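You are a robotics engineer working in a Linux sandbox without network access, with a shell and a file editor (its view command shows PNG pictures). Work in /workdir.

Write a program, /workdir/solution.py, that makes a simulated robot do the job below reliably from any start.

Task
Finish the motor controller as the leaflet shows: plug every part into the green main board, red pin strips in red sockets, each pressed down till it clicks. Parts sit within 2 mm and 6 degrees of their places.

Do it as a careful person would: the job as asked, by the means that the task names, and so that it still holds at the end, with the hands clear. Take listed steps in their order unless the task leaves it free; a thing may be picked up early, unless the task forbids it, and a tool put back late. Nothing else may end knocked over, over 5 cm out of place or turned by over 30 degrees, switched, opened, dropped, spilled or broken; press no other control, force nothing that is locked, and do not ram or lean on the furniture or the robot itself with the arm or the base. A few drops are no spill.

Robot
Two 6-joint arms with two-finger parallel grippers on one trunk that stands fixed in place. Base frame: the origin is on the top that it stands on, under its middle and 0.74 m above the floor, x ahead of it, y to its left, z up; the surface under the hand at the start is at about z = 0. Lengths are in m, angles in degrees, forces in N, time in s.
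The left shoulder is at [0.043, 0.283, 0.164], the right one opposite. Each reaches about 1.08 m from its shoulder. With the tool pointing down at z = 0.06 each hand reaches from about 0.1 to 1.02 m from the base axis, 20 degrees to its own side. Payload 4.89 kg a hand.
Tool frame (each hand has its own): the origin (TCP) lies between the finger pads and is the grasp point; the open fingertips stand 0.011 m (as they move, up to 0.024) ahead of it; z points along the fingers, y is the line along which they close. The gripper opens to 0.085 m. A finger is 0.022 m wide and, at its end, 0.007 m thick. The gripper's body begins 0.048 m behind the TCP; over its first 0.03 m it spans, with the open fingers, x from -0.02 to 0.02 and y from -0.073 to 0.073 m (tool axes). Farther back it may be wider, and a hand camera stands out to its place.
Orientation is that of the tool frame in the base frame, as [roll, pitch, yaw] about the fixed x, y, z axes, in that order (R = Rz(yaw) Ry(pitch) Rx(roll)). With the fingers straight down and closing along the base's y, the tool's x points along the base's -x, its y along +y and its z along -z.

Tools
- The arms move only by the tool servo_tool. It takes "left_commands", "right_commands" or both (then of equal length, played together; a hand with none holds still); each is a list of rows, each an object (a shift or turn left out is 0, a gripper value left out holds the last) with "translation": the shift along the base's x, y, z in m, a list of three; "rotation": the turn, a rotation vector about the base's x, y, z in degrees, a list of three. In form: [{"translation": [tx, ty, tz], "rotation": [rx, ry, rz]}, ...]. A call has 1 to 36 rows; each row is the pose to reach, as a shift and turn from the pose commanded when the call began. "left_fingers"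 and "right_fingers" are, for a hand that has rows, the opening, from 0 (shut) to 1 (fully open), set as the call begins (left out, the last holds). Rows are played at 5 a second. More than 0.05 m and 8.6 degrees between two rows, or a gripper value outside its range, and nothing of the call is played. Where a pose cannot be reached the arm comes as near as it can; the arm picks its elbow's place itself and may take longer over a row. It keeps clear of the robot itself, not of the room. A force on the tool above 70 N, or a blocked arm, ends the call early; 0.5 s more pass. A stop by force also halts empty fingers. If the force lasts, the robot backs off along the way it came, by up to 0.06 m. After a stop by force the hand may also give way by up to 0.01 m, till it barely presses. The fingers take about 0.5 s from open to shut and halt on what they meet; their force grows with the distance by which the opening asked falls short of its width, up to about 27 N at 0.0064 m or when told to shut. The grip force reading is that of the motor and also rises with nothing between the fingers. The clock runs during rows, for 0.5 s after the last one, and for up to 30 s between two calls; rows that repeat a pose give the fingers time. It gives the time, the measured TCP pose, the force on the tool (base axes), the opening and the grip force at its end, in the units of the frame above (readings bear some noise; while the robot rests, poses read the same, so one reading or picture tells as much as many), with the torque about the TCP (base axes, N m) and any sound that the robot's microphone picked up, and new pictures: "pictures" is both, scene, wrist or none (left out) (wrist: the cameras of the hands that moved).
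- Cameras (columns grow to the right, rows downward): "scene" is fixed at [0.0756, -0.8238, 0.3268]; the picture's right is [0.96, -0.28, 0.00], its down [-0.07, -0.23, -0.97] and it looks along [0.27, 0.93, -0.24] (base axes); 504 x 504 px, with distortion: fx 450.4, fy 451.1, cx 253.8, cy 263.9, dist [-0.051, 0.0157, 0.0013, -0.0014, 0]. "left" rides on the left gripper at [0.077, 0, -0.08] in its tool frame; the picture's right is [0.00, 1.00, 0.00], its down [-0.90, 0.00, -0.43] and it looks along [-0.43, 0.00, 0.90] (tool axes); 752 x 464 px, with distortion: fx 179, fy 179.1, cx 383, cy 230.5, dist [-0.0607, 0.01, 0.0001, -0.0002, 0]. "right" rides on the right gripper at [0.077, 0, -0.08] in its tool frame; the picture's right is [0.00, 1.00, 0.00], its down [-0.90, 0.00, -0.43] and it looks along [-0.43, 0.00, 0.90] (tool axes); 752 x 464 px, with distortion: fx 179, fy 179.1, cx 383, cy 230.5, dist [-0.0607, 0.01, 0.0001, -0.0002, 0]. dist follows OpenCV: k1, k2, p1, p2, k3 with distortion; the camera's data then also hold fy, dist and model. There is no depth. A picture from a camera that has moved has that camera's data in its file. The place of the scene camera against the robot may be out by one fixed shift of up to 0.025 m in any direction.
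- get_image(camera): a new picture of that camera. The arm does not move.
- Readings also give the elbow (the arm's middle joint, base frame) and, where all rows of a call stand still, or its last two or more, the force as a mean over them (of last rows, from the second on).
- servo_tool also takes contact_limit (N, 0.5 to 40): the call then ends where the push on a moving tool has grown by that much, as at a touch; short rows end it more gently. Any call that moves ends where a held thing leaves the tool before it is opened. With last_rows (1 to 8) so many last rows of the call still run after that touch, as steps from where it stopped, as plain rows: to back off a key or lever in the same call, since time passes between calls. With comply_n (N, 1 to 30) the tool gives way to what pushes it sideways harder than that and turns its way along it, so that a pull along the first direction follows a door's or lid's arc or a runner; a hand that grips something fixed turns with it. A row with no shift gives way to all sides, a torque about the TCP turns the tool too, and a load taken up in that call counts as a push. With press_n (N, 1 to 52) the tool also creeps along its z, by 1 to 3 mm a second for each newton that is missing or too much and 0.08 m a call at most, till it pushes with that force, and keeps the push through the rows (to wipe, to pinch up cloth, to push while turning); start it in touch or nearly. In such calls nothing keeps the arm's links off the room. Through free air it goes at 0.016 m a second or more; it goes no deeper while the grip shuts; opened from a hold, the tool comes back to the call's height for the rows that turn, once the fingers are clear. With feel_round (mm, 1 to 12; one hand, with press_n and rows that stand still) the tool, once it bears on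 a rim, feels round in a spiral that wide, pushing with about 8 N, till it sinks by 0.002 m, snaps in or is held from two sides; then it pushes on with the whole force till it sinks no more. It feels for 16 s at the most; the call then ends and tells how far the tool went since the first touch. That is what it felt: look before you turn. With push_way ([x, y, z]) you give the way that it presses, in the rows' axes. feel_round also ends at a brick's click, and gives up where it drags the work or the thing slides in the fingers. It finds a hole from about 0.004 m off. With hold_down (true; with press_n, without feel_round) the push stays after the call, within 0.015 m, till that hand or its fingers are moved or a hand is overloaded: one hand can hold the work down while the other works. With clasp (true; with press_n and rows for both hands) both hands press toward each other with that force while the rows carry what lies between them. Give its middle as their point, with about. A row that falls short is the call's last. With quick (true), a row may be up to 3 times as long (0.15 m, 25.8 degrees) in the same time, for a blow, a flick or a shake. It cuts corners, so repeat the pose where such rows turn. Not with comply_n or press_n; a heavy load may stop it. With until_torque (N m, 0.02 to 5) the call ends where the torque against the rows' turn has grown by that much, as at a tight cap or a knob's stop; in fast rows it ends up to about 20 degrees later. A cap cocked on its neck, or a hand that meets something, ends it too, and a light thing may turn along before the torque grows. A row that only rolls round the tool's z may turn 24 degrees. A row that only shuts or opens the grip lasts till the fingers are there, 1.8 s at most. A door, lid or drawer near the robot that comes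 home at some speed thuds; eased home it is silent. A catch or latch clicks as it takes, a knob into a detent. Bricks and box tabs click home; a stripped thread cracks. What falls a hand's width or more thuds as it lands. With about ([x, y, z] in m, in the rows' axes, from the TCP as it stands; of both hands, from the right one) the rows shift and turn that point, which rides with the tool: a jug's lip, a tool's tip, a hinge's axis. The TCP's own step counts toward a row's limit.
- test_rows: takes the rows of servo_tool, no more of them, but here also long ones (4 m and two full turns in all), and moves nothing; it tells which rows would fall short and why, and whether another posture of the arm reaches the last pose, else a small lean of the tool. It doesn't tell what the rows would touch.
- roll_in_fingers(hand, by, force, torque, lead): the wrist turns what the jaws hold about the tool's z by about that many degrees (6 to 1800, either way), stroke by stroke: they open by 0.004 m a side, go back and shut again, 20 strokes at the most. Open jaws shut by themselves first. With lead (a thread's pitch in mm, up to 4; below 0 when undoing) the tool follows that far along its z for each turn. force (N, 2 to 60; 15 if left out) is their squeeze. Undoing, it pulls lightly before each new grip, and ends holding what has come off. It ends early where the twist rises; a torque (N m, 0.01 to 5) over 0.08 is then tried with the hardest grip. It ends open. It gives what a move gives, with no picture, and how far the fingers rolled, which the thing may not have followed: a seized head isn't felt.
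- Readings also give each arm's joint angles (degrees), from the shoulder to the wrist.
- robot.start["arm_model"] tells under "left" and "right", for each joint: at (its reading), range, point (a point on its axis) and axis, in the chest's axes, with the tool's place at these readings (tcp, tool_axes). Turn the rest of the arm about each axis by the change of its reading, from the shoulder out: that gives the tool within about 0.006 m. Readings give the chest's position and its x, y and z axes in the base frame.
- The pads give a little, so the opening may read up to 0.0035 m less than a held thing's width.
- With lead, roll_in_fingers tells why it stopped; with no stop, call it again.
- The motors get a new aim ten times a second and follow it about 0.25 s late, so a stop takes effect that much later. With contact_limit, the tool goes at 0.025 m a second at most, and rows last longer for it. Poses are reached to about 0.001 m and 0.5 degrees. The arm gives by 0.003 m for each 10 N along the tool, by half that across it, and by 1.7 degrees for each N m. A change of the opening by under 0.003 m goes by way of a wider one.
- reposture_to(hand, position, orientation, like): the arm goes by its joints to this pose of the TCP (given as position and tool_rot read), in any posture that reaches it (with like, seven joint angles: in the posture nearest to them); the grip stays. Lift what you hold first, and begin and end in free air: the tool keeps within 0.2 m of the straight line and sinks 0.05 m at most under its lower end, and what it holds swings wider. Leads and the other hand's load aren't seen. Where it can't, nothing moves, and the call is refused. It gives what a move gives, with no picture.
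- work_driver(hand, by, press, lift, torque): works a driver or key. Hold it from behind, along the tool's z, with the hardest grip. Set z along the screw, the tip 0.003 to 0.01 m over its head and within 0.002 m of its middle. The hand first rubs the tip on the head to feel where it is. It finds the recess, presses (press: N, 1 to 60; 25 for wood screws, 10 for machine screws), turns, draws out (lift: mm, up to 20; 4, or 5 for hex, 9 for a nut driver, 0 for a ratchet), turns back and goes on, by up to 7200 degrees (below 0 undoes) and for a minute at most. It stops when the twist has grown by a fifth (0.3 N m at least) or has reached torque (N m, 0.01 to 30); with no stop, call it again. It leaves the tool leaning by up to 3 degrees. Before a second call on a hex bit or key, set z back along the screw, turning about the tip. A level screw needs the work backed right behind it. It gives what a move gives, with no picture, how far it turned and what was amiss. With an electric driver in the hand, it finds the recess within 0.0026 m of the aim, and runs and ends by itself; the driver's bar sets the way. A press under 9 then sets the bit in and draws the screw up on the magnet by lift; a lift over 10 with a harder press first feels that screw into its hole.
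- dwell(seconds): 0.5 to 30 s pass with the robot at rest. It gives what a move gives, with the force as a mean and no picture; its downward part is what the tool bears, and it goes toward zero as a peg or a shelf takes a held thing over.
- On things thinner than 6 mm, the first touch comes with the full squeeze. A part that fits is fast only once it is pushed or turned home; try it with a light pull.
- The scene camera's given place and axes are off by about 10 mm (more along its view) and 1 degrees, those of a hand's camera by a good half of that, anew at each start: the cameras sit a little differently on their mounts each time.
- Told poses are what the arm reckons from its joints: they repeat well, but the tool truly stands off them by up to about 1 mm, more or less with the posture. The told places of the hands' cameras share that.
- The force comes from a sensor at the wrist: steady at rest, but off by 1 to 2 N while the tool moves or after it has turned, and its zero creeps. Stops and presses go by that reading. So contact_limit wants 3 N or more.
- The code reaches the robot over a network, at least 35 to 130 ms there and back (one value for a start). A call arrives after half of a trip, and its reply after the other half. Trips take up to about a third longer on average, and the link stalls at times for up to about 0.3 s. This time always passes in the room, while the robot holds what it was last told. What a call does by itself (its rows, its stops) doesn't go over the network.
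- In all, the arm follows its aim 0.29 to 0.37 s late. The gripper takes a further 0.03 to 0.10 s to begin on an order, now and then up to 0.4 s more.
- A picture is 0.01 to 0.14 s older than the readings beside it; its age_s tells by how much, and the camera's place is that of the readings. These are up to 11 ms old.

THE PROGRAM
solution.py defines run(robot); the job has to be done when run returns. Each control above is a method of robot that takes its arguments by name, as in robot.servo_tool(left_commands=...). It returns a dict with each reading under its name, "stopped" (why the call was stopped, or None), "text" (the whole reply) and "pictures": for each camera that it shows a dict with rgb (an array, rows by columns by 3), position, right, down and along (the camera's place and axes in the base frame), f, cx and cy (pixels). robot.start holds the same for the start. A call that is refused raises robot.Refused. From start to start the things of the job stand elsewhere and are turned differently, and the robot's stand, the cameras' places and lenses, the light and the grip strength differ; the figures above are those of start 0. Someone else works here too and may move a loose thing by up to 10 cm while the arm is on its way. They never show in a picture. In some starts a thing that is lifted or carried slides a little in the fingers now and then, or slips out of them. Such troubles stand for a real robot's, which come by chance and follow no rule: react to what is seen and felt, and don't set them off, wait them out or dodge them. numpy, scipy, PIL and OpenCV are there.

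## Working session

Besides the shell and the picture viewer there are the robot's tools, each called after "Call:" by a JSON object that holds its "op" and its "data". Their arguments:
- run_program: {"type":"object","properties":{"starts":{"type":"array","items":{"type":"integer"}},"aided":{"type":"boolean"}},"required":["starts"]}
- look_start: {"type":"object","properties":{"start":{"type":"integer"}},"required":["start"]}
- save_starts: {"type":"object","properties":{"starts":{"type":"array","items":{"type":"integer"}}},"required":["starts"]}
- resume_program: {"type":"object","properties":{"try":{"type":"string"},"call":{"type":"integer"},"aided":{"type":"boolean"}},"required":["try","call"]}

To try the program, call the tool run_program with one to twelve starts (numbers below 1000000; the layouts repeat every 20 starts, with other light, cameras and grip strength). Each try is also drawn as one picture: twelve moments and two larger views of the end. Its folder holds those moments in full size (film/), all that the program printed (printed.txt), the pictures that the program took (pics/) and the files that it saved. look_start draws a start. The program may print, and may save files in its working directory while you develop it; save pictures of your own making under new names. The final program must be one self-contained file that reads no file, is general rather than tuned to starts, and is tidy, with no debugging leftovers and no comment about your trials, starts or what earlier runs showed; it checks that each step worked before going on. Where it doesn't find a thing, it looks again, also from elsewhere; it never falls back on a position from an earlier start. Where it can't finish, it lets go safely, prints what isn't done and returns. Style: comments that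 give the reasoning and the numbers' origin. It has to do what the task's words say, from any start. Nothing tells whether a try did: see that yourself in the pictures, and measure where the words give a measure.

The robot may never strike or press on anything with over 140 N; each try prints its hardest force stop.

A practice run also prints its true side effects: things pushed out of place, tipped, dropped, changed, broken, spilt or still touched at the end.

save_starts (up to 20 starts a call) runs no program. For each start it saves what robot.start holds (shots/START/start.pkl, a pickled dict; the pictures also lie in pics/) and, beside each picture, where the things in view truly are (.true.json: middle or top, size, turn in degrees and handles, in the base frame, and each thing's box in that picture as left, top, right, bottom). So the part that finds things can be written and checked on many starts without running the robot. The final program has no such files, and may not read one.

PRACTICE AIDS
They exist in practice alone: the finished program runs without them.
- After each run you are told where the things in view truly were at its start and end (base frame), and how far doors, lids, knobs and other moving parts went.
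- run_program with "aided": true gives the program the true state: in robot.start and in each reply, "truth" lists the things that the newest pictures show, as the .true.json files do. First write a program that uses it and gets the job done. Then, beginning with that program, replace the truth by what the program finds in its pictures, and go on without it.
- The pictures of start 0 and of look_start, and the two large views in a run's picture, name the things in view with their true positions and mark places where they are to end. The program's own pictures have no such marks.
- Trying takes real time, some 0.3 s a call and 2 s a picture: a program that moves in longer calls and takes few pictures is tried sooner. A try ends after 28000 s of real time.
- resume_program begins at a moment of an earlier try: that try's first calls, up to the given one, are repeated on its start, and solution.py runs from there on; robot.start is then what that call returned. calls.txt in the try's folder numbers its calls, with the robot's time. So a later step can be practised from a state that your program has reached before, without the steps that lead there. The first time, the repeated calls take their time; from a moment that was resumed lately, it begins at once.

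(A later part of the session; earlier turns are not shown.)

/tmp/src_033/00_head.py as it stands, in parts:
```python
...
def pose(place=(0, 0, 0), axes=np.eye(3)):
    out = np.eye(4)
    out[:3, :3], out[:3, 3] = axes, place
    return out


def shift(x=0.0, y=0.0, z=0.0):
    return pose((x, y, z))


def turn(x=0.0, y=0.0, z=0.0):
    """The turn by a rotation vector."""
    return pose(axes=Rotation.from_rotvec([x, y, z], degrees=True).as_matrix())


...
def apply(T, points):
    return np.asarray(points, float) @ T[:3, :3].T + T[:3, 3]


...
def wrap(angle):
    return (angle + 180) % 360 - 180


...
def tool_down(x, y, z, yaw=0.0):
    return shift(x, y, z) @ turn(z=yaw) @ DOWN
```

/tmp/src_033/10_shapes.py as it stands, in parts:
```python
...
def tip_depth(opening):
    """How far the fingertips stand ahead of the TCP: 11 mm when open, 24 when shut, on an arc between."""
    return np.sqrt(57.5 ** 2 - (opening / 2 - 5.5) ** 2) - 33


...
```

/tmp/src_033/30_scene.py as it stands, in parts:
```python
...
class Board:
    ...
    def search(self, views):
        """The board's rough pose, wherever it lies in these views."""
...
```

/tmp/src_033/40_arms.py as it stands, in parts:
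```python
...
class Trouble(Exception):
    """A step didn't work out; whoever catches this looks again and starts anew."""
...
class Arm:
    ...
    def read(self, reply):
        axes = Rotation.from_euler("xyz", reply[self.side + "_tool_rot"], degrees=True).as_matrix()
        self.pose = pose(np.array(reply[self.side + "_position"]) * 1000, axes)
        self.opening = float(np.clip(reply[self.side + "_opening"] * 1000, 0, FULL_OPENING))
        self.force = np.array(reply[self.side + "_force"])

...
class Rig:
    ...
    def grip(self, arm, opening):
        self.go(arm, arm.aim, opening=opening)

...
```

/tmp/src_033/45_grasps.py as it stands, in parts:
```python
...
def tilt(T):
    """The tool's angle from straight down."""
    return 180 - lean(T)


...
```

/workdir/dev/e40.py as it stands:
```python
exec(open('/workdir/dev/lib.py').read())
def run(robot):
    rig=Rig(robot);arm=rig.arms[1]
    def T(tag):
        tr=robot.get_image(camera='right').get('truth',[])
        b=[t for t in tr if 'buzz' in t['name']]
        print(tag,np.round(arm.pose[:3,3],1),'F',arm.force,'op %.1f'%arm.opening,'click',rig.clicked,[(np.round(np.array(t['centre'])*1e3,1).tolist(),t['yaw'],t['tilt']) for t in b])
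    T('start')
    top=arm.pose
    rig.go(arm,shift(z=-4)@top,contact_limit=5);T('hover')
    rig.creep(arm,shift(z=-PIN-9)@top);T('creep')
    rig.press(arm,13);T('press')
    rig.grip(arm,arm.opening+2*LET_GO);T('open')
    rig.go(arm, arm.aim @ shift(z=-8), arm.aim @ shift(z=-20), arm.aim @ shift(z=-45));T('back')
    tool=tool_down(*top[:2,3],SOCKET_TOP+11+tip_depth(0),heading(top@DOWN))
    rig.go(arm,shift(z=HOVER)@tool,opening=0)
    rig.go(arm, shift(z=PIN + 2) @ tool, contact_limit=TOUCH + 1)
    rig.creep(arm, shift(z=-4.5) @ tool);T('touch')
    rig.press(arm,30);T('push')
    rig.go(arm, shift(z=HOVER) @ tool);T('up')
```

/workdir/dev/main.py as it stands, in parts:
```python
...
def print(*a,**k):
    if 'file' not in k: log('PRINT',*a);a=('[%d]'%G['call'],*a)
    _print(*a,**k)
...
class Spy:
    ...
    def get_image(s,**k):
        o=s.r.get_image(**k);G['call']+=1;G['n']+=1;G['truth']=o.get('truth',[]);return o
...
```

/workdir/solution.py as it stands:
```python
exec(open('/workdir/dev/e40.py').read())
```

```bash
cd /workdir; for f in runs/0[23]*/log.txt; do v=$(grep VERDICT $f | grep -o "buzzer[^']*" | head -1); g=$(awk '/FILL buzzer/{p=1} /FILL terminal/{p=0} p' $f | grep -E "for_load" | tail -1 | sed 's/.*for_load//'); [ -n "$g" ] && echo "${f:5:12} $g $v"; done | awk '{$1=$1};1' | paste - - | column -t -s$'\t'; cat src/45_grasps.py
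```

```text
# ------------------------------------------------------------------ grasps

ROOMY = 8.0              # mm; more clearance than this is worth no more
HANDOVER = 0.8           # what a change of hands takes off a plan's score
PAD_HALF = 11            # half a finger's width
PLAY = 4.0               # mm between each open finger and a part that is to be taken
LET_GO = 2.0             # the same for a part that has been put down


class Boxes:
    """The solids of some things as turned boxes, without pins and prints."""

    def __init__(self, things):
        rows = [(apply(T, (low + high) / 2), T[:3, :3].T, (high - low) / 2)
                for shape, T in things for _, low, high, _ in shape.solids if (high - low).min() > 1]
        self.centres, self.axes, self.halves = map(np.array, zip(*rows)) if rows else [np.zeros((0, 3))] * 3

    def clearance(self, shape, T, offsets=np.zeros((1, 3))):
        """The gap (by separating axes) between these boxes and the shape at T, for each offset in T's axes."""
        centres, halves = apply(T, (shape.low + shape.high) / 2), (shape.high - shape.low) / 2
        slack = np.linalg.norm(offsets, axis=1).max() + ROOMY
        i, j = np.nonzero(np.linalg.norm(centres[:, None] - self.centres, axis=-1) - slack
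                          < np.add.outer(np.linalg.norm(halves, axis=1), np.linalg.norm(self.halves, axis=1)))
        if not len(i):
            return np.full(len(offsets), ROOMY)
        theirs = self.axes[j] @ T[:3, :3]
        own = np.broadcast_to(np.eye(3), theirs.shape)
        axes = np.hstack([own, theirs, np.cross(own[:, :, None], theirs[:, None]).reshape(-1, 9, 3) + 1e-9])
        axes /= np.linalg.norm(axes, axis=-1, keepdims=True)
        extent = np.abs(axes) @ halves[i, :, None] + np.abs(axes @ theirs.transpose(0, 2, 1)) @ self.halves[j, :, None]
        between = axes @ ((centres[i] - self.centres[j]) @ T[:3, :3])[..., None]
        near = (np.abs(between) - extent).max((1, 2)) < slack
        return (np.abs(between[near] + axes[near] @ offsets.T) - extent[near]).max(1).min(0, initial=ROOMY)


def room_score(gap):
    """Scores add up like logarithms of chances. Hands are placed to about a mm, so gaps count from there."""
    return np.where(gap > 0.3, -1.5 * np.exp(-np.abs(gap) / 0.8) + 0.03 * (gap - ROOMY), -np.inf)


@dataclass(eq=False)
class Grasp:
    """All grips on one handle with one attitude of the hand, which differ by an offset in the tool's axes."""
    frame: np.ndarray        # the tool in the part's frame
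    width: float
    offsets: np.ndarray
    scores: np.ndarray

    def gaps(self, boxes, part, play):
        """The room that the boxes leave to each grip on the part at that pose."""
        return boxes.clearance(hand_shape(self.width, play), part @ self.frame, self.offsets)


def grasp_on(kind, number, yaw, pitch):
    _, low, high, is_round = kind.handles[number]
    axis = 1 if is_round else 1 - yaw // 90 % 2
    size = high - low
    frame = shift(*(low + high) / 2) @ turn(z=yaw) @ turn(y=pitch) @ DOWN @ shift(z=-tip_depth(size[axis]))

    # The more of the handle's face the pads cover the better; their last 2.5 mm ride over an edge and don't count.
    face = np.array([4 if is_round else size[1 - axis], 0, size[2]])
    points = apply(inv(turn(y=pitch) @ DOWN), np.insert(grid(row(12, 1), row(12, 1)), 1, 0, axis=1) * face / 12)
    depth = points[:, 2].max()
    offsets = np.insert(grid(row(25, 1.5), np.arange(3 - depth, depth + 4, 0.5)), 1, 0, axis=1)
    side, tip = PAD_HALF - np.abs(points[:, 0] - offsets[:, :1]), offsets[:, 2:] - points[:, 2]
    covered = np.clip(np.minimum(side, tip - 2), 0, 1).mean(1)
    share = covered * max(1, face[0] * face[2] / 110)
    offsets, share = offsets[share > 0.06], share[share > 0.06]
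    scores = np.log(np.minimum(share, 1)) - 0.3 * (offsets[:, 0] / PAD_HALF) ** 2 - 0.01 * offsets[:, 2]
    if abs(pitch) < 50:      # tips that reach down beside the pins would meet the socket, or hide the buzzer's pins
        tips = apply(frame, offsets + (0, 0, tip_depth(size[axis])))[:, 2]
        scores += 0.3 * np.minimum(tips - (3 if is_round else -1), 0)
    grasp = Grasp(frame, size[axis], offsets, scores - kind.unease[axis])
    if number:               # the fingers have to stay clear of the wider handles
        grasp.scores += room_score(grasp.gaps(Boxes([(Shape(kind.handles[:number]), pose())]), pose(), PLAY) - 1.5)
    elif len(kind.handles) > 1:      # by the narrower one it is pushed home without the fingers meeting the socket
        grasp.scores -= 0.9
    return grasp


@cache
def grasps_of(kind):
    return [grasp_on(kind, number, yaw, pitch) for number, handle in enumerate(kind.handles)
            for yaw in range(0, 360, 30 if handle[3] else 90) for pitch in range(-180, 180, 15)]


@dataclass
class Choice:
    """A grasp for one arm with a score for each of its offsets."""
    arm: Arm
    grasp: Grasp
    scores: np.ndarray
    taker: object = None     # the choice to which the part is then handed

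    @property
    def score(self):
        return self.scores.max()

    @property
    def tool(self):
        """The best grip's tool pose in the part's frame."""
        return self.grasp.frame @ shift(*self.grasp.offsets[self.scores.argmax()])


def best(choices):
    possible = (choice for choice in choices if np.isfinite(choice.score))
    return max(possible, key=lambda choice: choice.score, default=None)


def tilt(T):
    """The tool's angle from straight down."""
    return 180 - lean(T)


def spread_score(giver, taker):
    """Hands meet best at right angles: closer, the wrists are in each other's way; wider, they near the table."""
    angle = lean(inv(giver) @ taker)
    return -((angle - 90) / 40) ** 2 if 70 < angle < 112 else -np.inf


def with_taker(give, take):
    """The giver's choice, scored with the best grip that each of its offsets leaves to the taker."""
    a, b = (np.flatnonzero(choice.scores > choice.score - 1.6) for choice in (give, take))
    a, b = a[::len(a) // 90 + 1], b[::len(b) // 90 + 1]
    taker = Boxes([(hand_shape(take.grasp.width, PLAY), pose())])
    relative = inv(take.grasp.frame) @ give.grasp.frame
    offsets = give.grasp.offsets[a, None] - take.grasp.offsets[b] @ relative[:3, :3]
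    gaps = taker.clearance(hand_shape(give.grasp.width, LET_GO), relative, offsets.reshape(-1, 3))
    pairs = np.full((len(give.scores), len(take.scores)), -np.inf)
    pairs[np.ix_(a, b)] = room_score(gaps.reshape(len(a), -1) - 0.5)
    pairs += give.scores[:, None] + take.scores + spread_score(give.grasp.frame, take.grasp.frame) - HANDOVER
    return Choice(give.arm, give.grasp, pairs.max(1), Choice(take.arm, take.grasp, pairs.max(0), take.taker))bash: column: command not found
```

```bash
cd /workdir; for f in runs/0[23]*/log.txt; do v=$(grep VERDICT $f | grep -o "buzzer[^']*" | head -1); g=$(awk '/FILL buzzer/{p=1} /FILL terminal/{p=0} p' $f | grep -E "for_load" | tail -1 | sed 's/.*for_load//; s/(.*//'); [ -n "$g" ] && echo "${f:5:3}_${f:14:2} $g $v"; done | awk '{$1=$1};1' | paste - - - 
cat > dev/e41.py <<'EOF'
exec(open('/workdir/dev/lib.py').read())
def run(robot):
    rig=Rig(robot);OUT=[]
    tr=robot.start['truth']
    b=[t for t in tr if 'buzz' in t['name']][0]
    p=np.array(b['centre'])*1e3;arm=rig.arms[int(p[1]<0)]
    rng=np.random.default_rng(int(abs(p[0])*7))
    off=rng.choice([-3,0,3])
    tool=tool_down(p[0],p[1],p[2]-2.5+3+tip_depth(14),0)@shift(off)
    rig.go(arm,shift(z=150)@tool,shift(z=30)@tool,opening=26);rig.go(arm,tool,contact_limit=5);rig.grip(arm,0)
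    L=[]
    def T(tag):
        o=robot.get_image(camera=arm.side);t=[t for t in o.get('truth',[]) if 'buzz' in t['name']]
        if not t: L.append(tag+'?');return
        t=t[0];R=arm.pose[:3,:3];z=-R[:,2];d=turn(z=t['yaw'])[:3,0];d[2]=-(d@z)/z[2];d=d@R
        y=np.degrees(np.arctan2(d[1],d[0]));c=apply(inv(arm.pose),np.array(t['centre'])*1e3)
        OUT.append((tag,o['time'],y,c,t['tilt'],tilt(arm.pose),arm.opening,o['pictures'][arm.side]['rgb'][230:320,340:430].copy()))
        L.append('%s%.0f'%(tag,wrap(y-OUT[0][2])))
        if arm.opening<5: raise Trouble('lost')
    try:
        T('g');rig.go(arm,shift(z=60)@tool);T('u')
        for n in range(9):
            mid=shift(330+rng.uniform(-40,60),rng.uniform(-150,50),175)
            for yaw in (-36,36):
                rig.go(arm,mid@turn(x=-45*arm.sign)@turn(z=-90+yaw)@DOWN@shift(z=-20));T('t')
            rig.go(arm,tool_down(330+rng.uniform(-30,60),rng.uniform(-100,50),110,rng.uniform(-170,170)));T('c')
            rig.go(arm,shift(z=-10)@arm.aim);T('h')
    except Trouble as e: L.append(str(e))
    print('off',off,' '.join(L))
    pickle.dump(OUT,open('out.pkl','wb'))
EOF
echo "exec(open('/workdir/dev/e41.py').read())" > solution.py
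```

```text
020_16 Rx14/15[-4.3 -4.9 7.3]	020_17 Rx14/0[-0.3 -1.5 -3.8] buzzer [-0.3 -0.3 0.4] y35 t0	020_18 Ry14/0[ 4.3 -1.4 1.4]
020_2/ Ly14/0[-3.5 0.9 1.1]	020_3/ Rx14/0[-0.7 -4.2 1. ]	020_4/ Ly14/0[-3.7 -2.2 1.2]
020_5/ Ry14/0[4. 1.1 0.9]	021_11 Rx14/0[1. 1.6 1.5]	021_12 Rx14/15[-4. 6.6 1.7]
021_13 Ry14/0[-4.5 -0.1 1.4] buzzer [1.3 0.6 0.4] y-28 t0	021_19 Ry14/0[3.2 0.6 2.1]	021_20 Ry14/0[ 4.5 -1.4 2. ]
024_14 Ry14/0[ 4.1 -1.3 2.1]	024_15 Lx14/0[0.4 1.2 0.8]	024_24 Lx14/15[-1. -6.3 5.4]
024_27 Ly14/0[3.7 2.6 1.7]	024_33 Rx14/0[1.1 4.1 1.9]	024_39 Rx14/15[3.3 8.6 1.3]
024_40 Ry14/0[ 3.9 -1.8 1.4]	025_41 Ly14/0[ 3. -3. 1.4]	025_45 Ly14/0[ 2.3 -1.9 4.1]
025_46 Rx14/0[-1. 1.2 1.9] buzzer [ 51.7 -28.3 -4.6] y-73 t90	025_48 Ry14/15[6.5 2.8 1.6]	025_49 Rx14/0[2. 3.8 1.9]
025_50 Ly14/15[-0.9 0.9 3.2]	025_57 Ry14/0[ 1.2 -0.6 1.5]	026_41 Ly14/0[ 1. -0.6 3.4]
026_45 Rx14/0[-0.2 -0.9 3.5]	026_46 Ry14/0[1.2 1.2 2.9]	026_50 Rx14/0[1.7 5.8 3.3]
026_58 Rx14/0[ 0.8 -2.6 3.3]	026_62 Ly14/0[-2.4 -0.9 3.7]	026_63 Rx14/0[0.8 1.4 3. ]
028_60 Ry14/0[-1.3 -0.1 3. ] buzzer [-0.3 0.7 0.4] y-24 t0	028_64 Ly14/0[-0.9 -0.3 3.2]	028_67 Lx14/0[ 0.5 -2.4 3.2]
028_68 Ry14/0[ 2.1 -0.7 3.3]	028_69 Ry14/0[4.7 0.5 3.5]	028_71 Rx14/0[-0.3 -0.1 3.1]
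029_72 Ry14/15[-5.6 1.8 3.5]	029_73 Rx14/0[ 0.7 -2.2 3.2]	029_74 Ry14/0[2.4 0.1 3. ]
029_75 Lx13/0[-0.3 1.1 3.2]	029_76 Ly14/0[ 1.2 -0.2 3.4]	029_77 Ry14/0[-1.6 -1.1 3.4]
029_79 Rx14/15[4.2 4.5 2.9]	030_59 Ry14/0[ 6.5 -1.5 3.2]	030_61 Lx14/0[-0.6 -1.8 3.1]
030_65 Ly14/45[ 7.8 -5.3 12.7]	030_66 Ry14/15[-4.9 1.9 2.7]	030_77 Rx14/0[-0.8 -2.7 3.7]
030_78 Rx14/0[-0.5 -0.5 3.4]	032_70 Ry14/0[ 2.1 -0.7 3.2]	032_78 Ry14/0[0.5 0.2 3.1]
032_80 Ry14/0[-3.3 -1.5 3.2]	032_81 Ly14/0[1.9 0.5 3.2]	032_87 Ly14/15[6.6 3.8 2.6]
032_89 Rx14/0[1.8 4.6 3.2]	032_90 Ry14/0[-1.8 -0.8 3. ]	
```

Call:
{"op": "run_program", "data": {"starts": [108,103,60,17,13], "aided": true}}

```text
start 108: the program crashed; ended at 7 s after 4 calls; force stops 0; side effects: wj buzzer is still touched; picture: runs/036_start108/film.png
truly, at the start (base frame, m): green main board middle [0.321, -0.001, 0.021], turned -162.0 degrees; purple stepper driver middle [0.378, 0.343, 0.019], turned 62.0 degrees; purple stepper driver middle [0.474, 0.077, 0.019], turned 19.0 degrees; purple stepper driver middle [0.517, 0.173, 0.019], turned 6.0 degrees; purple stepper driver middle [0.48, 0.354, 0.019], turned -165.0 degrees; blue processor board middle [0.565, 0.366, 0.009], turned 120.0 degrees; black radio module middle [0.367, 0.25, 0.018], turned 43.0 degrees; black relay middle [0.293, -0.228, 0.024], turned -48.0 degrees; red blade fuse middle [0.508, -0.26, 0.01], turned -44.0 degrees; yellow blade fuse middle [0.221, -0.146, 0.01], turned 8.0 degrees; orange terminal block middle [0.285, -0.124, 0.019], turned -38.0 degrees; white buzzer middle [0.228, -0.232, 0.017], turned 57.0 degrees; motor controller leaflet middle [0.658, 0.05, 0.133], turned -90.0 degrees; grey work mat middle [0.373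, 0.03, 0.013], turned -90.0 degrees
truly, at the end (base frame, m): green main board middle [0.321, -0.001, 0.021], turned -162.0 degrees; purple stepper driver middle [0.378, 0.343, 0.019], turned 62.0 degrees; purple stepper driver middle [0.474, 0.077, 0.019], turned 19.0 degrees; purple stepper driver middle [0.517, 0.173, 0.019], turned 6.0 degrees; purple stepper driver middle [0.48, 0.354, 0.019], turned -165.0 degrees; blue processor board middle [0.565, 0.366, 0.009], turned 120.0 degrees; black radio module middle [0.367, 0.25, 0.018], turned 43.0 degrees; black relay middle [0.293, -0.228, 0.024], turned -48.0 degrees; red blade fuse middle [0.508, -0.26, 0.01], turned -44.0 degrees; yellow blade fuse middle [0.221, -0.146, 0.01], turned 8.0 degrees; orange terminal block middle [0.285, -0.124, 0.019], turned -38.0 degrees; white buzzer middle [0.229, -0.232, 0.018], turned 55.0 degrees; grey work mat middle [0.373, 0.03, 0.013], turned -90.0 degrees
Traceback (most recent call last):
  File "<string>", line 21, in run
  File "<string>", line 17, in T
KeyError: 'time'

start 103: the program crashed; ended at 6 s after 4 calls; force stops 0; side effects: wj buzzer is still touched; picture: runs/036_start103/film.png
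truly, at the start (base frame, m): green main board middle [0.331, 0.01, 0.021], turned -88.0 degrees; purple stepper driver middle [0.436, 0.18, 0.019], turned 85.0 degrees; purple stepper driver middle [0.334, 0.14, 0.019], turned 66.0 degrees; purple stepper driver middle [0.197, -0.035, 0.019], turned 49.0 degrees; purple stepper driver middle [0.369, 0.301, 0.019], turned -79.0 degrees; blue processor board middle [0.25, 0.234, 0.015], turned 93.0 degrees; black radio module middle [0.485, 0.232, 0.015], turned 118.0 degrees; black relay middle [0.213, 0.07, 0.024], turned 113.0 degrees; red blade fuse middle [0.222, -0.143, 0.01], turned 119.0 degrees; yellow blade fuse middle [0.185, -0.128, 0.01], turned -130.0 degrees; orange terminal block middle [0.353, -0.223, 0.019], turned -32.0 degrees; white buzzer middle [0.443, -0.137, 0.017], turned -137.0 degrees; motor controller leaflet middle [0.62, 0.03, 0.133], turned -90.0 degrees
truly, at the end (base frame, m): green main board middle [0.331, 0.01, 0.021], turned -88.0 degrees; purple stepper driver middle [0.436, 0.18, 0.019], turned 85.0 degrees; purple stepper driver middle [0.334, 0.14, 0.019], turned 66.0 degrees; purple stepper driver middle [0.197, -0.035, 0.019], turned 49.0 degrees; purple stepper driver middle [0.369, 0.301, 0.019], turned -79.0 degrees; blue processor board middle [0.25, 0.234, 0.015], turned 93.0 degrees; black radio module middle [0.485, 0.232, 0.015], turned 118.0 degrees; black relay middle [0.213, 0.07, 0.024], turned 113.0 degrees; red blade fuse middle [0.222, -0.143, 0.01], turned 119.0 degrees; yellow blade fuse middle [0.185, -0.128, 0.01], turned -130.0 degrees; orange terminal block middle [0.353, -0.223, 0.019], turned -32.0 degrees; white buzzer middle [0.443, -0.137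, 0.017], turned -136.0 degrees; grey work mat middle [0.326, 0.01, 0.013], turned -88.0 degrees; motor controller leaflet middle [0.62, 0.03, 0.133], turned -90.0 degrees
Traceback (most recent call last):
  File "<string>", line 21, in run
  File "<string>", line 17, in T
KeyError: 'time'

start 60: the program crashed; ended at 7 s after 4 calls; force stops 0; side effects: wj buzzer is still touched; picture: runs/036_start60/film.png
truly, at the start (base frame, m): green main board middle [0.213, -0.005, 0.021], turned 88.0 degrees; purple stepper driver middle [0.218, 0.193, 0.019], turned -19.0 degrees; purple stepper driver middle [0.23, 0.122, 0.019], turned 49.0 degrees; purple stepper driver middle [0.46, 0.251, 0.019], turned 95.0 degrees; purple stepper driver middle [0.429, -0.139, 0.019], turned -72.0 degrees; blue processor board middle [0.46, 0.015, 0.015], turned 55.0 degrees; black radio module middle [0.474, 0.11, 0.015], turned 95.0 degrees; black relay middle [0.396, 0.078, 0.016], turned -180.0 degrees; red blade fuse middle [0.334, -0.159, 0.01], turned -4.0 degrees; yellow blade fuse middle [0.314, -0.339, 0.01], turned 71.0 degrees; orange terminal block middle [0.207, -0.314, 0.019], turned -76.0 degrees; white buzzer middle [0.327, -0.235, 0.017], turned 93.0 degrees; motor controller leaflet middle [0.62, -0.02, 0.133], turned -90.0 degrees; grey work mat middle [0.321, -0.034, 0.013], turned -89.0 degrees
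truly, at the end (base frame, m): green main board middle [0.213, -0.005, 0.021], turned 88.0 degrees; purple stepper driver middle [0.218, 0.193, 0.019], turned -19.0 degrees; purple stepper driver middle [0.23, 0.122, 0.019], turned 49.0 degrees; purple stepper driver middle [0.46, 0.251, 0.019], turned 95.0 degrees; purple stepper driver middle [0.429, -0.139, 0.019], turned -72.0 degrees; blue processor board middle [0.46, 0.015, 0.015], turned 55.0 degrees; black radio module middle [0.474, 0.11, 0.015], turned 95.0 degrees; black relay middle [0.396, 0.078, 0.016], turned -180.0 degrees; red blade fuse middle [0.334, -0.159, 0.01], turned -4.0 degrees; yellow blade fuse middle [0.314, -0.339, 0.01], turned 71.0 degrees; orange terminal block middle [0.207, -0.314, 0.019], turned -76.0 degrees; white buzzer middle [0.327, -0.235, 0.017], turned 93.0 degrees; grey work mat middle [0.321, -0.034, 0.013], turned -89.0 degrees; motor controller leaflet middle [0.62, -0.02, 0.133], turned -90.0 degrees
Traceback (most recent call last):
  File "<string>", line 21, in run
  File "<string>", line 17, in T
KeyError: 'time'

start 17: the program crashed; ended at 7 s after 4 calls; force stops 0; side effects: wj buzzer is still touched; picture: runs/036_start17/film.png
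truly, at the start (base frame, m): green main board middle [0.385, -0.082, 0.021], turned -89.0 degrees; purple stepper driver middle [0.492, 0.23, 0.019], turned -26.0 degrees; purple stepper driver middle [0.523, 0.119, 0.019], turned 58.0 degrees; purple stepper driver middle [0.538, -0.033, 0.019], turned -122.0 degrees; purple stepper driver middle [0.51, 0.024, 0.019], turned 154.0 degrees; blue processor board middle [0.462, 0.121, 0.027], turned 18.0 degrees; black radio module middle [0.273, 0.158, 0.015], turned 94.0 degrees; black relay middle [0.252, -0.27, 0.024], turned -57.0 degrees; red blade fuse middle [0.491, -0.166, 0.01], turned 138.0 degrees; yellow blade fuse middle [0.274, -0.169, 0.01], turned 126.0 degrees; orange terminal block middle [0.24, -0.352, 0.019], turned -33.0 degrees; white buzzer middle [0.272, -0.216, 0.017], turned 12.0 degrees; motor controller leaflet middle [0.67, -0.07, 0.133], turned -90.0 degrees; grey work mat middle [0.38, -0.082, 0.013], turned -89.0 degrees
truly, at the end (base frame, m): green main board middle [0.385, -0.082, 0.021], turned -89.0 degrees; purple stepper driver middle [0.492, 0.23, 0.019], turned -26.0 degrees; purple stepper driver middle [0.523, 0.119, 0.019], turned 58.0 degrees; purple stepper driver middle [0.538, -0.033, 0.019], turned -122.0 degrees; purple stepper driver middle [0.51, 0.024, 0.019], turned 154.0 degrees; blue processor board middle [0.462, 0.121, 0.025], turned 13.0 degrees; black radio module middle [0.273, 0.158, 0.015], turned 94.0 degrees; black relay middle [0.252, -0.27, 0.024], turned -57.0 degrees; red blade fuse middle [0.491, -0.166, 0.01], turned 138.0 degrees; yellow blade fuse middle [0.274, -0.169, 0.01], turned 126.0 degrees; orange terminal block middle [0.24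, -0.352, 0.019], turned -33.0 degrees; white buzzer middle [0.272, -0.216, 0.017], turned 12.0 degrees; grey work mat middle [0.38, -0.082, 0.013], turned -89.0 degrees; motor controller leaflet middle [0.67, -0.07, 0.133], turned -90.0 degrees
Traceback (most recent call last):
  File "<string>", line 21, in run
  File "<string>", line 17, in T
KeyError: 'time'

start 13: the program crashed; ended at 7 s after 4 calls; force stops 0; side effects: wj buzzer is still touched; picture: runs/036_start13/film.png
truly, at the start (base frame, m): green main board middle [0.238, -0.088, 0.021], turned -123.0 degrees; purple stepper driver middle [0.409, 0.289, 0.011], turned 0.0 degrees; purple stepper driver middle [0.297, 0.219, 0.019], turned 83.0 degrees; purple stepper driver middle [0.519, -0.043, 0.019], turned 94.0 degrees; purple stepper driver middle [0.433, 0.192, 0.019], turned -17.0 degrees; blue processor board middle [0.461, 0.011, 0.015], turned 18.0 degrees; black radio module middle [0.519, 0.218, 0.015], turned -116.0 degrees; black relay middle [0.487, 0.07, 0.024], turned 40.0 degrees; red blade fuse middle [0.256, -0.322, 0.01], turned -30.0 degrees; yellow blade fuse middle [0.53, -0.159, 0.01], turned -44.0 degrees; orange terminal block middle [0.337, -0.31, 0.019], turned 73.0 degrees; white buzzer middle [0.504, -0.093, 0.017], turned 38.0 degrees; motor controller leaflet middle [0.669, -0.021, 0.133], turned -90.0 degrees
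truly, at the end (base frame, m): green main board middle [0.238, -0.088, 0.021], turned -123.0 degrees; purple stepper driver middle [0.409, 0.289, 0.011], turned 0.0 degrees; purple stepper driver middle [0.297, 0.219, 0.019], turned 83.0 degrees; purple stepper driver middle [0.519, -0.043, 0.019], turned 94.0 degrees; purple stepper driver middle [0.433, 0.192, 0.019], turned -17.0 degrees; blue processor board middle [0.461, 0.011, 0.015], turned 18.0 degrees; black radio module middle [0.519, 0.218, 0.015], turned -116.0 degrees; black relay middle [0.487, 0.07, 0.024], turned 40.0 degrees; red blade fuse middle [0.256, -0.322, 0.01], turned -30.0 degrees; yellow blade fuse middle [0.53, -0.159, 0.01], turned -44.0 degrees; orange terminal block middle [0.337, -0.31, 0.019], turned 73.0 degrees; white buzzer middle [0.504, -0.093, 0.017], turned 39.0 degrees; grey work mat middle [0.375, -0.07, 0.013], turned -90.0 degrees; motor controller leaflet middle [0.669, -0.021, 0.133], turned -90.0 degrees
Traceback (most recent call last):
  File "<string>", line 21, in run
  File "<string>", line 17, in T
KeyError: 'time'
```

```bash
cd /workdir; sed -i "s/o\['time'\]/0/" dev/e41.py
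```

```text
(no output)
```

Call:
{"op": "run_program", "data": {"starts": [108,103,60,17], "aided": true}}

```text
start 108: the program ran to its end; ended at 124 s after 77 calls; force stops 0; side effects: none; picture: runs/037_start108/film.png
truly, at the start (base frame, m): green main board middle [0.321, -0.001, 0.021], turned -162.0 degrees; purple stepper driver middle [0.378, 0.343, 0.019], turned 62.0 degrees; purple stepper driver middle [0.474, 0.077, 0.019], turned 19.0 degrees; purple stepper driver middle [0.517, 0.173, 0.019], turned 6.0 degrees; purple stepper driver middle [0.48, 0.354, 0.019], turned -165.0 degrees; blue processor board middle [0.565, 0.366, 0.009], turned 120.0 degrees; black radio module middle [0.367, 0.25, 0.018], turned 43.0 degrees; black relay middle [0.293, -0.228, 0.024], turned -48.0 degrees; red blade fuse middle [0.508, -0.26, 0.01], turned -44.0 degrees; yellow blade fuse middle [0.221, -0.146, 0.01], turned 8.0 degrees; orange terminal block middle [0.285, -0.124, 0.019], turned -38.0 degrees; white buzzer middle [0.228, -0.232, 0.017], turned 57.0 degrees; motor controller leaflet middle [0.658, 0.05, 0.133], turned -90.0 degrees; grey work mat middle [0.373, 0.03, 0.013], turned -90.0 degrees
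truly, at the end (base frame, m): green main board middle [0.321, -0.001, 0.021], turned -162.0 degrees; purple stepper driver middle [0.378, 0.343, 0.019], turned 62.0 degrees; purple stepper driver middle [0.474, 0.077, 0.019], turned 19.0 degrees; purple stepper driver middle [0.517, 0.173, 0.019], turned 6.0 degrees; purple stepper driver middle [0.48, 0.354, 0.019], turned -165.0 degrees; blue processor board middle [0.565, 0.366, 0.009], turned 120.0 degrees; black radio module middle [0.367, 0.25, 0.018], turned 43.0 degrees; black relay middle [0.293, -0.228, 0.024], turned -48.0 degrees; red blade fuse middle [0.508, -0.26, 0.01], turned -44.0 degrees; yellow blade fuse middle [0.221, -0.146, 0.01], turned 8.0 degrees; orange terminal block middle [0.285, -0.124, 0.019], turned -38.0 degrees; white buzzer middle [0.371, -0.017, 0.032], turned -94.0 degrees; grey work mat middle [0.373, 0.03, 0.013], turned -90.0 degrees; motor controller leaflet middle [0.658, 0.05, 0.133], turned -90.0 degrees
off -3 g0 u1 t1 t1 c1 h1 t1 t1 c1 h1 t1 t1 c26 h25 t26 t25 c25 h26 t26 t25 c25 h25 t26 t25 c25 h25 t26 t24 c25 h25 t26 t25 c47 h47 t47 t45 c149 lost

start 103: the program ran to its end; ended at 6 s after 4 calls; force stops 0; side effects: none; picture: runs/037_start103/film.png
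truly, at the start (base frame, m): green main board middle [0.331, 0.01, 0.021], turned -88.0 degrees; purple stepper driver middle [0.436, 0.18, 0.019], turned 85.0 degrees; purple stepper driver middle [0.334, 0.14, 0.019], turned 66.0 degrees; purple stepper driver middle [0.197, -0.035, 0.019], turned 49.0 degrees; purple stepper driver middle [0.369, 0.301, 0.019], turned -79.0 degrees; blue processor board middle [0.25, 0.234, 0.015], turned 93.0 degrees; black radio module middle [0.485, 0.232, 0.015], turned 118.0 degrees; black relay middle [0.213, 0.07, 0.024], turned 113.0 degrees; red blade fuse middle [0.222, -0.143, 0.01], turned 119.0 degrees; yellow blade fuse middle [0.185, -0.128, 0.01], turned -130.0 degrees; orange terminal block middle [0.353, -0.223, 0.019], turned -32.0 degrees; white buzzer middle [0.443, -0.137, 0.017], turned -137.0 degrees; motor controller leaflet middle [0.62, 0.03, 0.133], turned -90.0 degrees
truly, at the end (base frame, m): green main board middle [0.331, 0.01, 0.021], turned -88.0 degrees; purple stepper driver middle [0.436, 0.18, 0.019], turned 85.0 degrees; purple stepper driver middle [0.334, 0.14, 0.019], turned 66.0 degrees; purple stepper driver middle [0.197, -0.035, 0.019], turned 49.0 degrees; purple stepper driver middle [0.369, 0.301, 0.019], turned -79.0 degrees; blue processor board middle [0.25, 0.234, 0.015], turned 93.0 degrees; black radio module middle [0.485, 0.232, 0.015], turned 118.0 degrees; black relay middle [0.213, 0.07, 0.024], turned 113.0 degrees; red blade fuse middle [0.222, -0.143, 0.01], turned 119.0 degrees; yellow blade fuse middle [0.185, -0.128, 0.01], turned -130.0 degrees; orange terminal block middle [0.353, -0.223, 0.019], turned -32.0 degrees; white buzzer middle [0.342, -0.117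, 0.015], turned -92.0 degrees; grey work mat middle [0.326, 0.01, 0.013], turned -88.0 degrees; motor controller leaflet middle [0.62, 0.03, 0.133], turned -90.0 degrees
off 0 g0 lost

start 60: the program ran to its end; ended at 46 s after 33 calls; force stops 0; side effects: none; picture: runs/037_start60/film.png
truly, at the start (base frame, m): green main board middle [0.213, -0.005, 0.021], turned 88.0 degrees; purple stepper driver middle [0.218, 0.193, 0.019], turned -19.0 degrees; purple stepper driver middle [0.23, 0.122, 0.019], turned 49.0 degrees; purple stepper driver middle [0.46, 0.251, 0.019], turned 95.0 degrees; purple stepper driver middle [0.429, -0.139, 0.019], turned -72.0 degrees; blue processor board middle [0.46, 0.015, 0.015], turned 55.0 degrees; black radio module middle [0.474, 0.11, 0.015], turned 95.0 degrees; black relay middle [0.396, 0.078, 0.016], turned -180.0 degrees; red blade fuse middle [0.334, -0.159, 0.01], turned -4.0 degrees; yellow blade fuse middle [0.314, -0.339, 0.01], turned 71.0 degrees; orange terminal block middle [0.207, -0.314, 0.019], turned -76.0 degrees; white buzzer middle [0.327, -0.235, 0.017], turned 93.0 degrees; motor controller leaflet middle [0.62, -0.02, 0.133], turned -90.0 degrees; grey work mat middle [0.321, -0.034, 0.013], turned -89.0 degrees
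truly, at the end (base frame, m): green main board middle [0.213, -0.005, 0.021], turned 88.0 degrees; purple stepper driver middle [0.218, 0.193, 0.019], turned -19.0 degrees; purple stepper driver middle [0.23, 0.122, 0.019], turned 49.0 degrees; purple stepper driver middle [0.46, 0.251, 0.019], turned 95.0 degrees; purple stepper driver middle [0.429, -0.139, 0.019], turned -72.0 degrees; blue processor board middle [0.46, 0.015, 0.015], turned 55.0 degrees; black radio module middle [0.474, 0.11, 0.015], turned 95.0 degrees; black relay middle [0.396, 0.078, 0.016], turned -180.0 degrees; red blade fuse middle [0.334, -0.159, 0.01], turned -4.0 degrees; yellow blade fuse middle [0.314, -0.339, 0.01], turned 71.0 degrees; orange terminal block middle [0.207, -0.314, 0.019], turned -76.0 degrees; white buzzer middle [0.365, -0.122, 0.015], turned 1.0 degrees; grey work mat middle [0.321, -0.034, 0.013], turned -89.0 degrees; motor controller leaflet middle [0.62, -0.02, 0.133], turned -90.0 degrees
off -3 g0 u0 t0 t-0 c0 h0 t0 t-0 c1 h1 t0 t-0 c0 h0 t-33 lost

start 17: the program ran to its end; ended at 54 s after 27 calls; force stops 0; side effects: wj buzzer is still touched; picture: runs/037_start17/film.png
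truly, at the start (base frame, m): green main board middle [0.385, -0.082, 0.021], turned -89.0 degrees; purple stepper driver middle [0.492, 0.23, 0.019], turned -26.0 degrees; purple stepper driver middle [0.523, 0.119, 0.019], turned 58.0 degrees; purple stepper driver middle [0.538, -0.033, 0.019], turned -122.0 degrees; purple stepper driver middle [0.51, 0.024, 0.019], turned 154.0 degrees; blue processor board middle [0.462, 0.121, 0.027], turned 18.0 degrees; black radio module middle [0.273, 0.158, 0.015], turned 94.0 degrees; black relay middle [0.252, -0.27, 0.024], turned -57.0 degrees; red blade fuse middle [0.491, -0.166, 0.01], turned 138.0 degrees; yellow blade fuse middle [0.274, -0.169, 0.01], turned 126.0 degrees; orange terminal block middle [0.24, -0.352, 0.019], turned -33.0 degrees; white buzzer middle [0.272, -0.216, 0.017], turned 12.0 degrees; motor controller leaflet middle [0.67, -0.07, 0.133], turned -90.0 degrees; grey work mat middle [0.38, -0.082, 0.013], turned -89.0 degrees
truly, at the end (base frame, m): green main board middle [0.385, -0.082, 0.021], turned -89.0 degrees; purple stepper driver middle [0.492, 0.23, 0.019], turned -26.0 degrees; purple stepper driver middle [0.523, 0.119, 0.019], turned 58.0 degrees; purple stepper driver middle [0.538, -0.033, 0.019], turned -122.0 degrees; purple stepper driver middle [0.51, 0.024, 0.019], turned 154.0 degrees; blue processor board middle [0.462, 0.121, 0.025], turned 13.0 degrees; black radio module middle [0.273, 0.158, 0.015], turned 94.0 degrees; black relay middle [0.252, -0.27, 0.024], turned -57.0 degrees; red blade fuse middle [0.491, -0.166, 0.01], turned 138.0 degrees; yellow blade fuse middle [0.274, -0.169, 0.01], turned 126.0 degrees; orange terminal block middle [0.24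, -0.352, 0.019], turned -33.0 degrees; white buzzer middle [0.374, -0.031, 0.085], turned -136.0 degrees; grey work mat middle [0.38, -0.082, 0.013], turned -89.0 degrees; motor controller leaflet middle [0.67, -0.07, 0.133], turned -90.0 degrees
off -3 g0 u0 t-0 t-1 c-1 h-1 t-1 t-0 c-0 h-1 t-1 t-1 a pose was out of reach
```

```bash
cd /workdir; python3 - <<'EOF'
import pickle,numpy as np,cv2
rows=[]
for r in ('108','60','17'):
    O=pickle.load(open('runs/037_start%s/out.pkl'%r,'rb'))
    print(r,' | '.join('%s %.0f %s %.0f %.1f'%(o[0],o[2]-O[0][2],np.round(o[3]).astype(int).tolist(),o[4]-o[5],o[6]) for o in O if o[0] in 'gch' or o is O[-1]))
    if r=='108':
        rows=[cv2.resize(O[i][7][:,:,::-1][5:75,8:78],None,fx=4,fy=4,interpolation=cv2.INTER_CUBIC) for i in (8,9,10,11,12,13,14,30,32,34)]
cv2.imwrite('/tmp/bzs.png',np.vstack([np.hstack(rows[:5]),np.hstack(rows[5:])]))
EOF
python3 -c "
import cv2,numpy as np,glob
f=sorted(glob.glob('runs/037_start103/pics/*.png'));print(f)"
```

```text
108 g 0 [2, 0, 25] 4 14.0 | c 1 [2, 1, 25] 2 14.0 | h 1 [1, 0, 25] 2 14.0 | c 1 [0, 0, 25] 2 14.0 | h 1 [0, 0, 25] 2 14.0 | c 26 [0, 0, 25] 1 14.0 | h 25 [0, -1, 25] 1 14.0 | c 25 [1, 0, 25] 1 14.0 | h 26 [1, 0, 25] 1 14.0 | c 25 [1, 0, 26] 1 14.0 | h 25 [1, 1, 25] 1 14.0 | c 25 [0, -1, 25] 1 14.0 | h 25 [0, -1, 25] 1 14.0 | c 25 [-1, -1, 25] 1 14.0 | h 25 [-1, -1, 25] 1 14.0 | c 47 [0, 1, 25] 1 13.5 | h 47 [0, 1, 25] 1 13.5 | c -211 [-24, 8, 79] 90 0.0
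60 g 0 [2, 0, 25] 0 14.0 | c 0 [3, 0, 26] -0 14.0 | h 0 [2, 0, 25] -0 14.0 | c 1 [2, -1, 25] -0 14.0 | h 1 [2, 0, 25] -0 14.0 | c 0 [2, 0, 25] 1 14.0 | h 0 [2, 0, 25] 1 14.0 | t -33 [-141, 93, 78] 45 0.0
17 g 0 [3, 0, 25] 1 13.6 | c -1 [3, 0, 26] -0 13.6 | h -1 [3, 0, 26] -0 13.6 | c -0 [3, -1, 26] 1 13.6 | h -1 [3, -1, 26] 1 13.6 | t -1 [3, 0, 26] 0 13.6
['runs/037_start103/pics/000_left.png', 'runs/037_start103/pics/000_right.png', 'runs/037_start103/pics/000_scene.png', 'runs/037_start103/pics/005_right.png']
```

View /tmp/bzs.png

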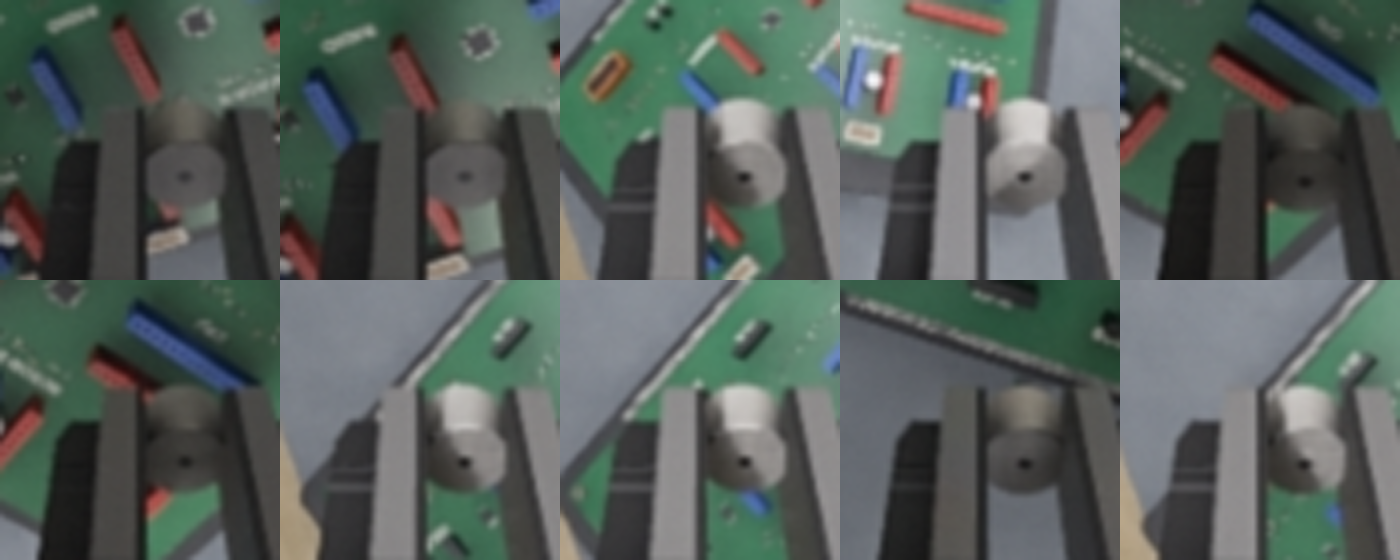

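```bash
cd /workdir; cat > /tmp/dot.py <<'EOF'
import pickle,numpy as np,cv2,sys,glob
from scipy import ndimage
def dot(rgb):
    g=np.log(rgb.astype(float).mean(2)+3)
    r=ndimage.gaussian_laplace(g,1.2)
    w=r[45:55,39:48];v,u=np.unravel_index(w.argmax(),w.shape);v+=45;u+=39
    f=lambda a,b,c:(a-c)/(2*(a-2*b+c))
    return u+f(*r[v,u-1:u+2]),v+f(*r[v-1:v+2,u])
for r in ('108','60','17'):
    O=pickle.load(open('runs/037_start%s/out.pkl'%r,'rb'))
    print(r,' | '.join('%s%.0f %.2f %.2f'%(o[0],o[2]-O[0][2],*dot(o[7])) for o in O))
EOF
python3 /tmp/dot.py
```

```text
108 g0 42.84 51.69 | u1 43.02 50.98 | t1 42.91 52.73 | t1 42.91 50.69 | c1 43.11 52.18 | h1 43.14 51.98 | t1 42.92 52.96 | t1 42.96 56.09 | c1 42.94 53.41 | h1 42.89 53.83 | t1 43.12 59.14 | t1 42.89 48.14 | c26 42.99 60.06 | h25 42.98 51.50 | t26 44.72 44.31 | t25 42.87 49.14 | c25 42.86 51.89 | h26 43.01 53.16 | t26 43.01 55.25 | t25 42.90 49.47 | c25 43.04 52.73 | h25 43.03 52.83 | t26 44.92 44.10 | t25 42.99 43.87 | c25 42.79 52.75 | h25 42.79 52.63 | t26 44.97 44.20 | t24 42.90 49.71 | c25 42.75 53.63 | h25 42.73 50.97 | t26 44.83 44.18 | t25 42.89 48.97 | c47 43.04 50.74 | h47 43.00 48.50 | t47 45.05 44.72 | t45 43.01 48.47 | c-211 42.99 51.92
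60 g0 39.49 45.67 | u0 38.06 45.35 | t0 40.90 53.18 | t-0 42.36 46.39 | c0 46.93 49.42 | h0 46.65 54.41 | t0 39.66 49.45 | t-0 41.35 46.15 | c1 42.89 50.41 | h1 41.91 54.61 | t0 45.25 53.53 | t-0 42.03 46.44 | c0 47.36 45.74 | h0 48.02 45.82 | t-33 44.94 48.25
17 g0 32.67 45.85 | u0 26.21 46.74 | t-0 -219.13 46.99 | t-1 47.99 45.65 | c-1 39.17 53.11 | h-1 -88.03 45.17 | t-1 41.57 46.05 | t-0 48.05 45.09 | c-0 42.97 46.77 | h-1 42.27 47.64 | t-1 64.91 43.54 | t-1 48.42 49.69
```

```bash
cd /workdir; cat > /tmp/dot.py <<'EOF'
import pickle,numpy as np,cv2,sys,glob
from scipy import ndimage
def dot(rgb,c):
    g=np.log(cv2.GaussianBlur(rgb.astype(np.float32).mean(2),(0,0),0.7)+3)
    r=cv2.morphologyEx(g,cv2.MORPH_BLACKHAT,cv2.getStructuringElement(cv2.MORPH_ELLIPSE,(7,7)))
    r=cv2.GaussianBlur(r,(0,0),1.0)
    w=r[c[1]-3:c[1]+4,c[0]-3:c[0]+4];v,u=np.unravel_index(w.argmax(),w.shape);v+=c[1]-3;u+=c[0]-3
    f=lambda a,b,c:(a-c)/(2*(a-2*b+c))
    return u+f(*r[v,u-1:u+2]),v+f(*r[v-1:v+2,u])
ims=[]
for r,c in (('108',(54,50)),('60',(50,45)),('17',(40,45))):
    O=pickle.load(open('runs/037_start%s/out.pkl'%r,'rb'))
    ims.append(cv2.resize(O[2][7][:,:,::-1],None,fx=5,fy=5,interpolation=cv2.INTER_CUBIC))
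    if r=='108':print(r,' | '.join('%s%.0f %.2f %.2f'%(o[0],o[2]-O[0][2],*dot(o[7],c)) for o in O))
cv2.imwrite('/tmp/bzs.png',np.hstack(ims))
EOF
python3 /tmp/dot.py
```

```text
108 g0 53.35 48.77 | u1 53.52 48.82 | t1 53.19 49.05 | t1 53.81 49.19 | c1 53.74 49.00 | h1 53.71 49.01 | t1 53.43 49.05 | t1 53.77 49.23 | c1 53.73 48.74 | h1 53.77 48.72 | t1 53.56 48.89 | t1 53.87 48.99 | c26 53.88 49.97 | h25 53.96 49.95 | t26 53.56 50.25 | t25 53.87 50.22 | c25 53.82 49.97 | h26 53.89 50.00 | t26 53.65 50.21 | t25 53.84 50.22 | c25 53.87 50.09 | h25 53.83 50.08 | t26 53.50 50.30 | t25 53.89 50.40 | c25 53.85 50.13 | h25 53.86 50.16 | t26 53.56 50.20 | t24 53.87 50.26 | c25 53.78 50.00 | h25 53.81 49.98 | t26 53.60 50.16 | t25 53.80 50.19 | c47 53.87 50.68 | h47 53.85 50.62 | t47 53.26 50.88 | t45 53.54 50.70 | c-211 56.47 53.12
```

View /tmp/bzs.png

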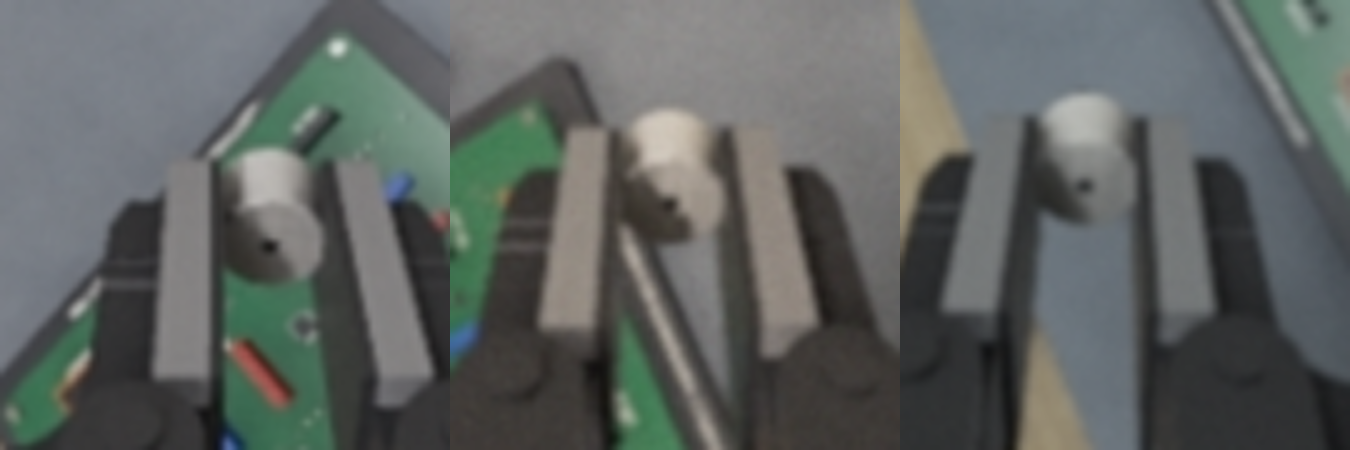

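```bash
cd /workdir; python3 - <<'EOF'
import re,glob
out=[]
for f in sorted(glob.glob('runs/0[23]*/log.txt')):
    t=open(f).read()
    if 'FILL buzzer' not in t: continue
    s=t[t.index('FILL buzzer'):];s=s[:s.index('FILL term')] if 'FILL term' in s else s
    ev=[]
    for l in s.split('\n'):
        m=re.search(r' op (\S+)',l)
        if m and 12<float(m[1])<15.5: ev.append(m[1])
        m=re.search(r'yaw .* h(\S+) ',l)
        if m: ev.append('Y'+m[1])
    ys=[i for i,e in enumerate(ev) if e[0]=='Y']
    v=re.search(r"VERDICT.*(buzzer[^']*)",t)
    for i in ys[-1:]:
        g=re.findall(r'for_load \S(\S)',s)[0]
        out.append((float(ev[i][1:])%30,ev[i],ev[i-1],ev[i+1:i+2],f[5:8]+f[14:16],v[1][-8:] if v else ''))
for o in sorted(out): print('%2.0f %s %s>%s %s %s'%(o[0],o[1],o[2],''.join(o[3]),o[4],o[5]),end=' | ')
EOF
```

```text
 0 Y-30.0 14.0>14.0 03287  |  4 Y4.0 14.1>14.1 03065  |  5 Y-85.0 14.4>14.0 02871  |  6 Y-84.0 14.4>14.1 03280  |  7 Y-53.0 14.1>14.1 03290  | 10 Y-50.0 14.0>13.7 02864  | 11 Y-19.0 14.0>13.5 02976  | 11 Y-49.0 14.0>13.6 02662  | 12 Y42.0 14.1>14.1 02658  | 13 Y-47.0 13.6>13.6 02979  | 13 Y-47.0 14.1>13.6 03059  | 13 Y-77.0 13.5>13.5 03078  | 13 Y43.0 13.5>13.5 02973  | 14 Y74.0 13.7>13.7 02645  | 16 Y-44.0 14.0>14.0 03278  | 16 Y-44.0 14.0>14.0 03281  | 16 Y-74.0 14.0>13.5 02646  | 16 Y46.0 14.0>13.6 02650  | 17 Y-13.0 14.0>13.6 02868  | 17 Y47.0 13.4>13.4 02975  | 17 Y77.0 13.7>13.7 03061  | 17 Y77.0 13.7>13.7 03077  | 18 Y18.0 14.0>13.7 02972  | 19 Y-11.0 14.1>14.1 03270  | 19 Y49.0 13.7>13.7 02867  | 21 Y51.0 13.9>13.9 03289  | 21 Y81.0 14.0>13.7 03066  | 24 Y-66.0 13.9>13.9 02977  | 24 Y-66.0 14.0>14.0 02869  | 27 Y-33.0 14.0>14.0 02974  | 28 Y-2.0 14.0>14.0 02641  | 28 Y-2.0 14.0>14.0 02860  y-24 t0 | 29 Y89.0 14.4>14.0 02663  |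 
```

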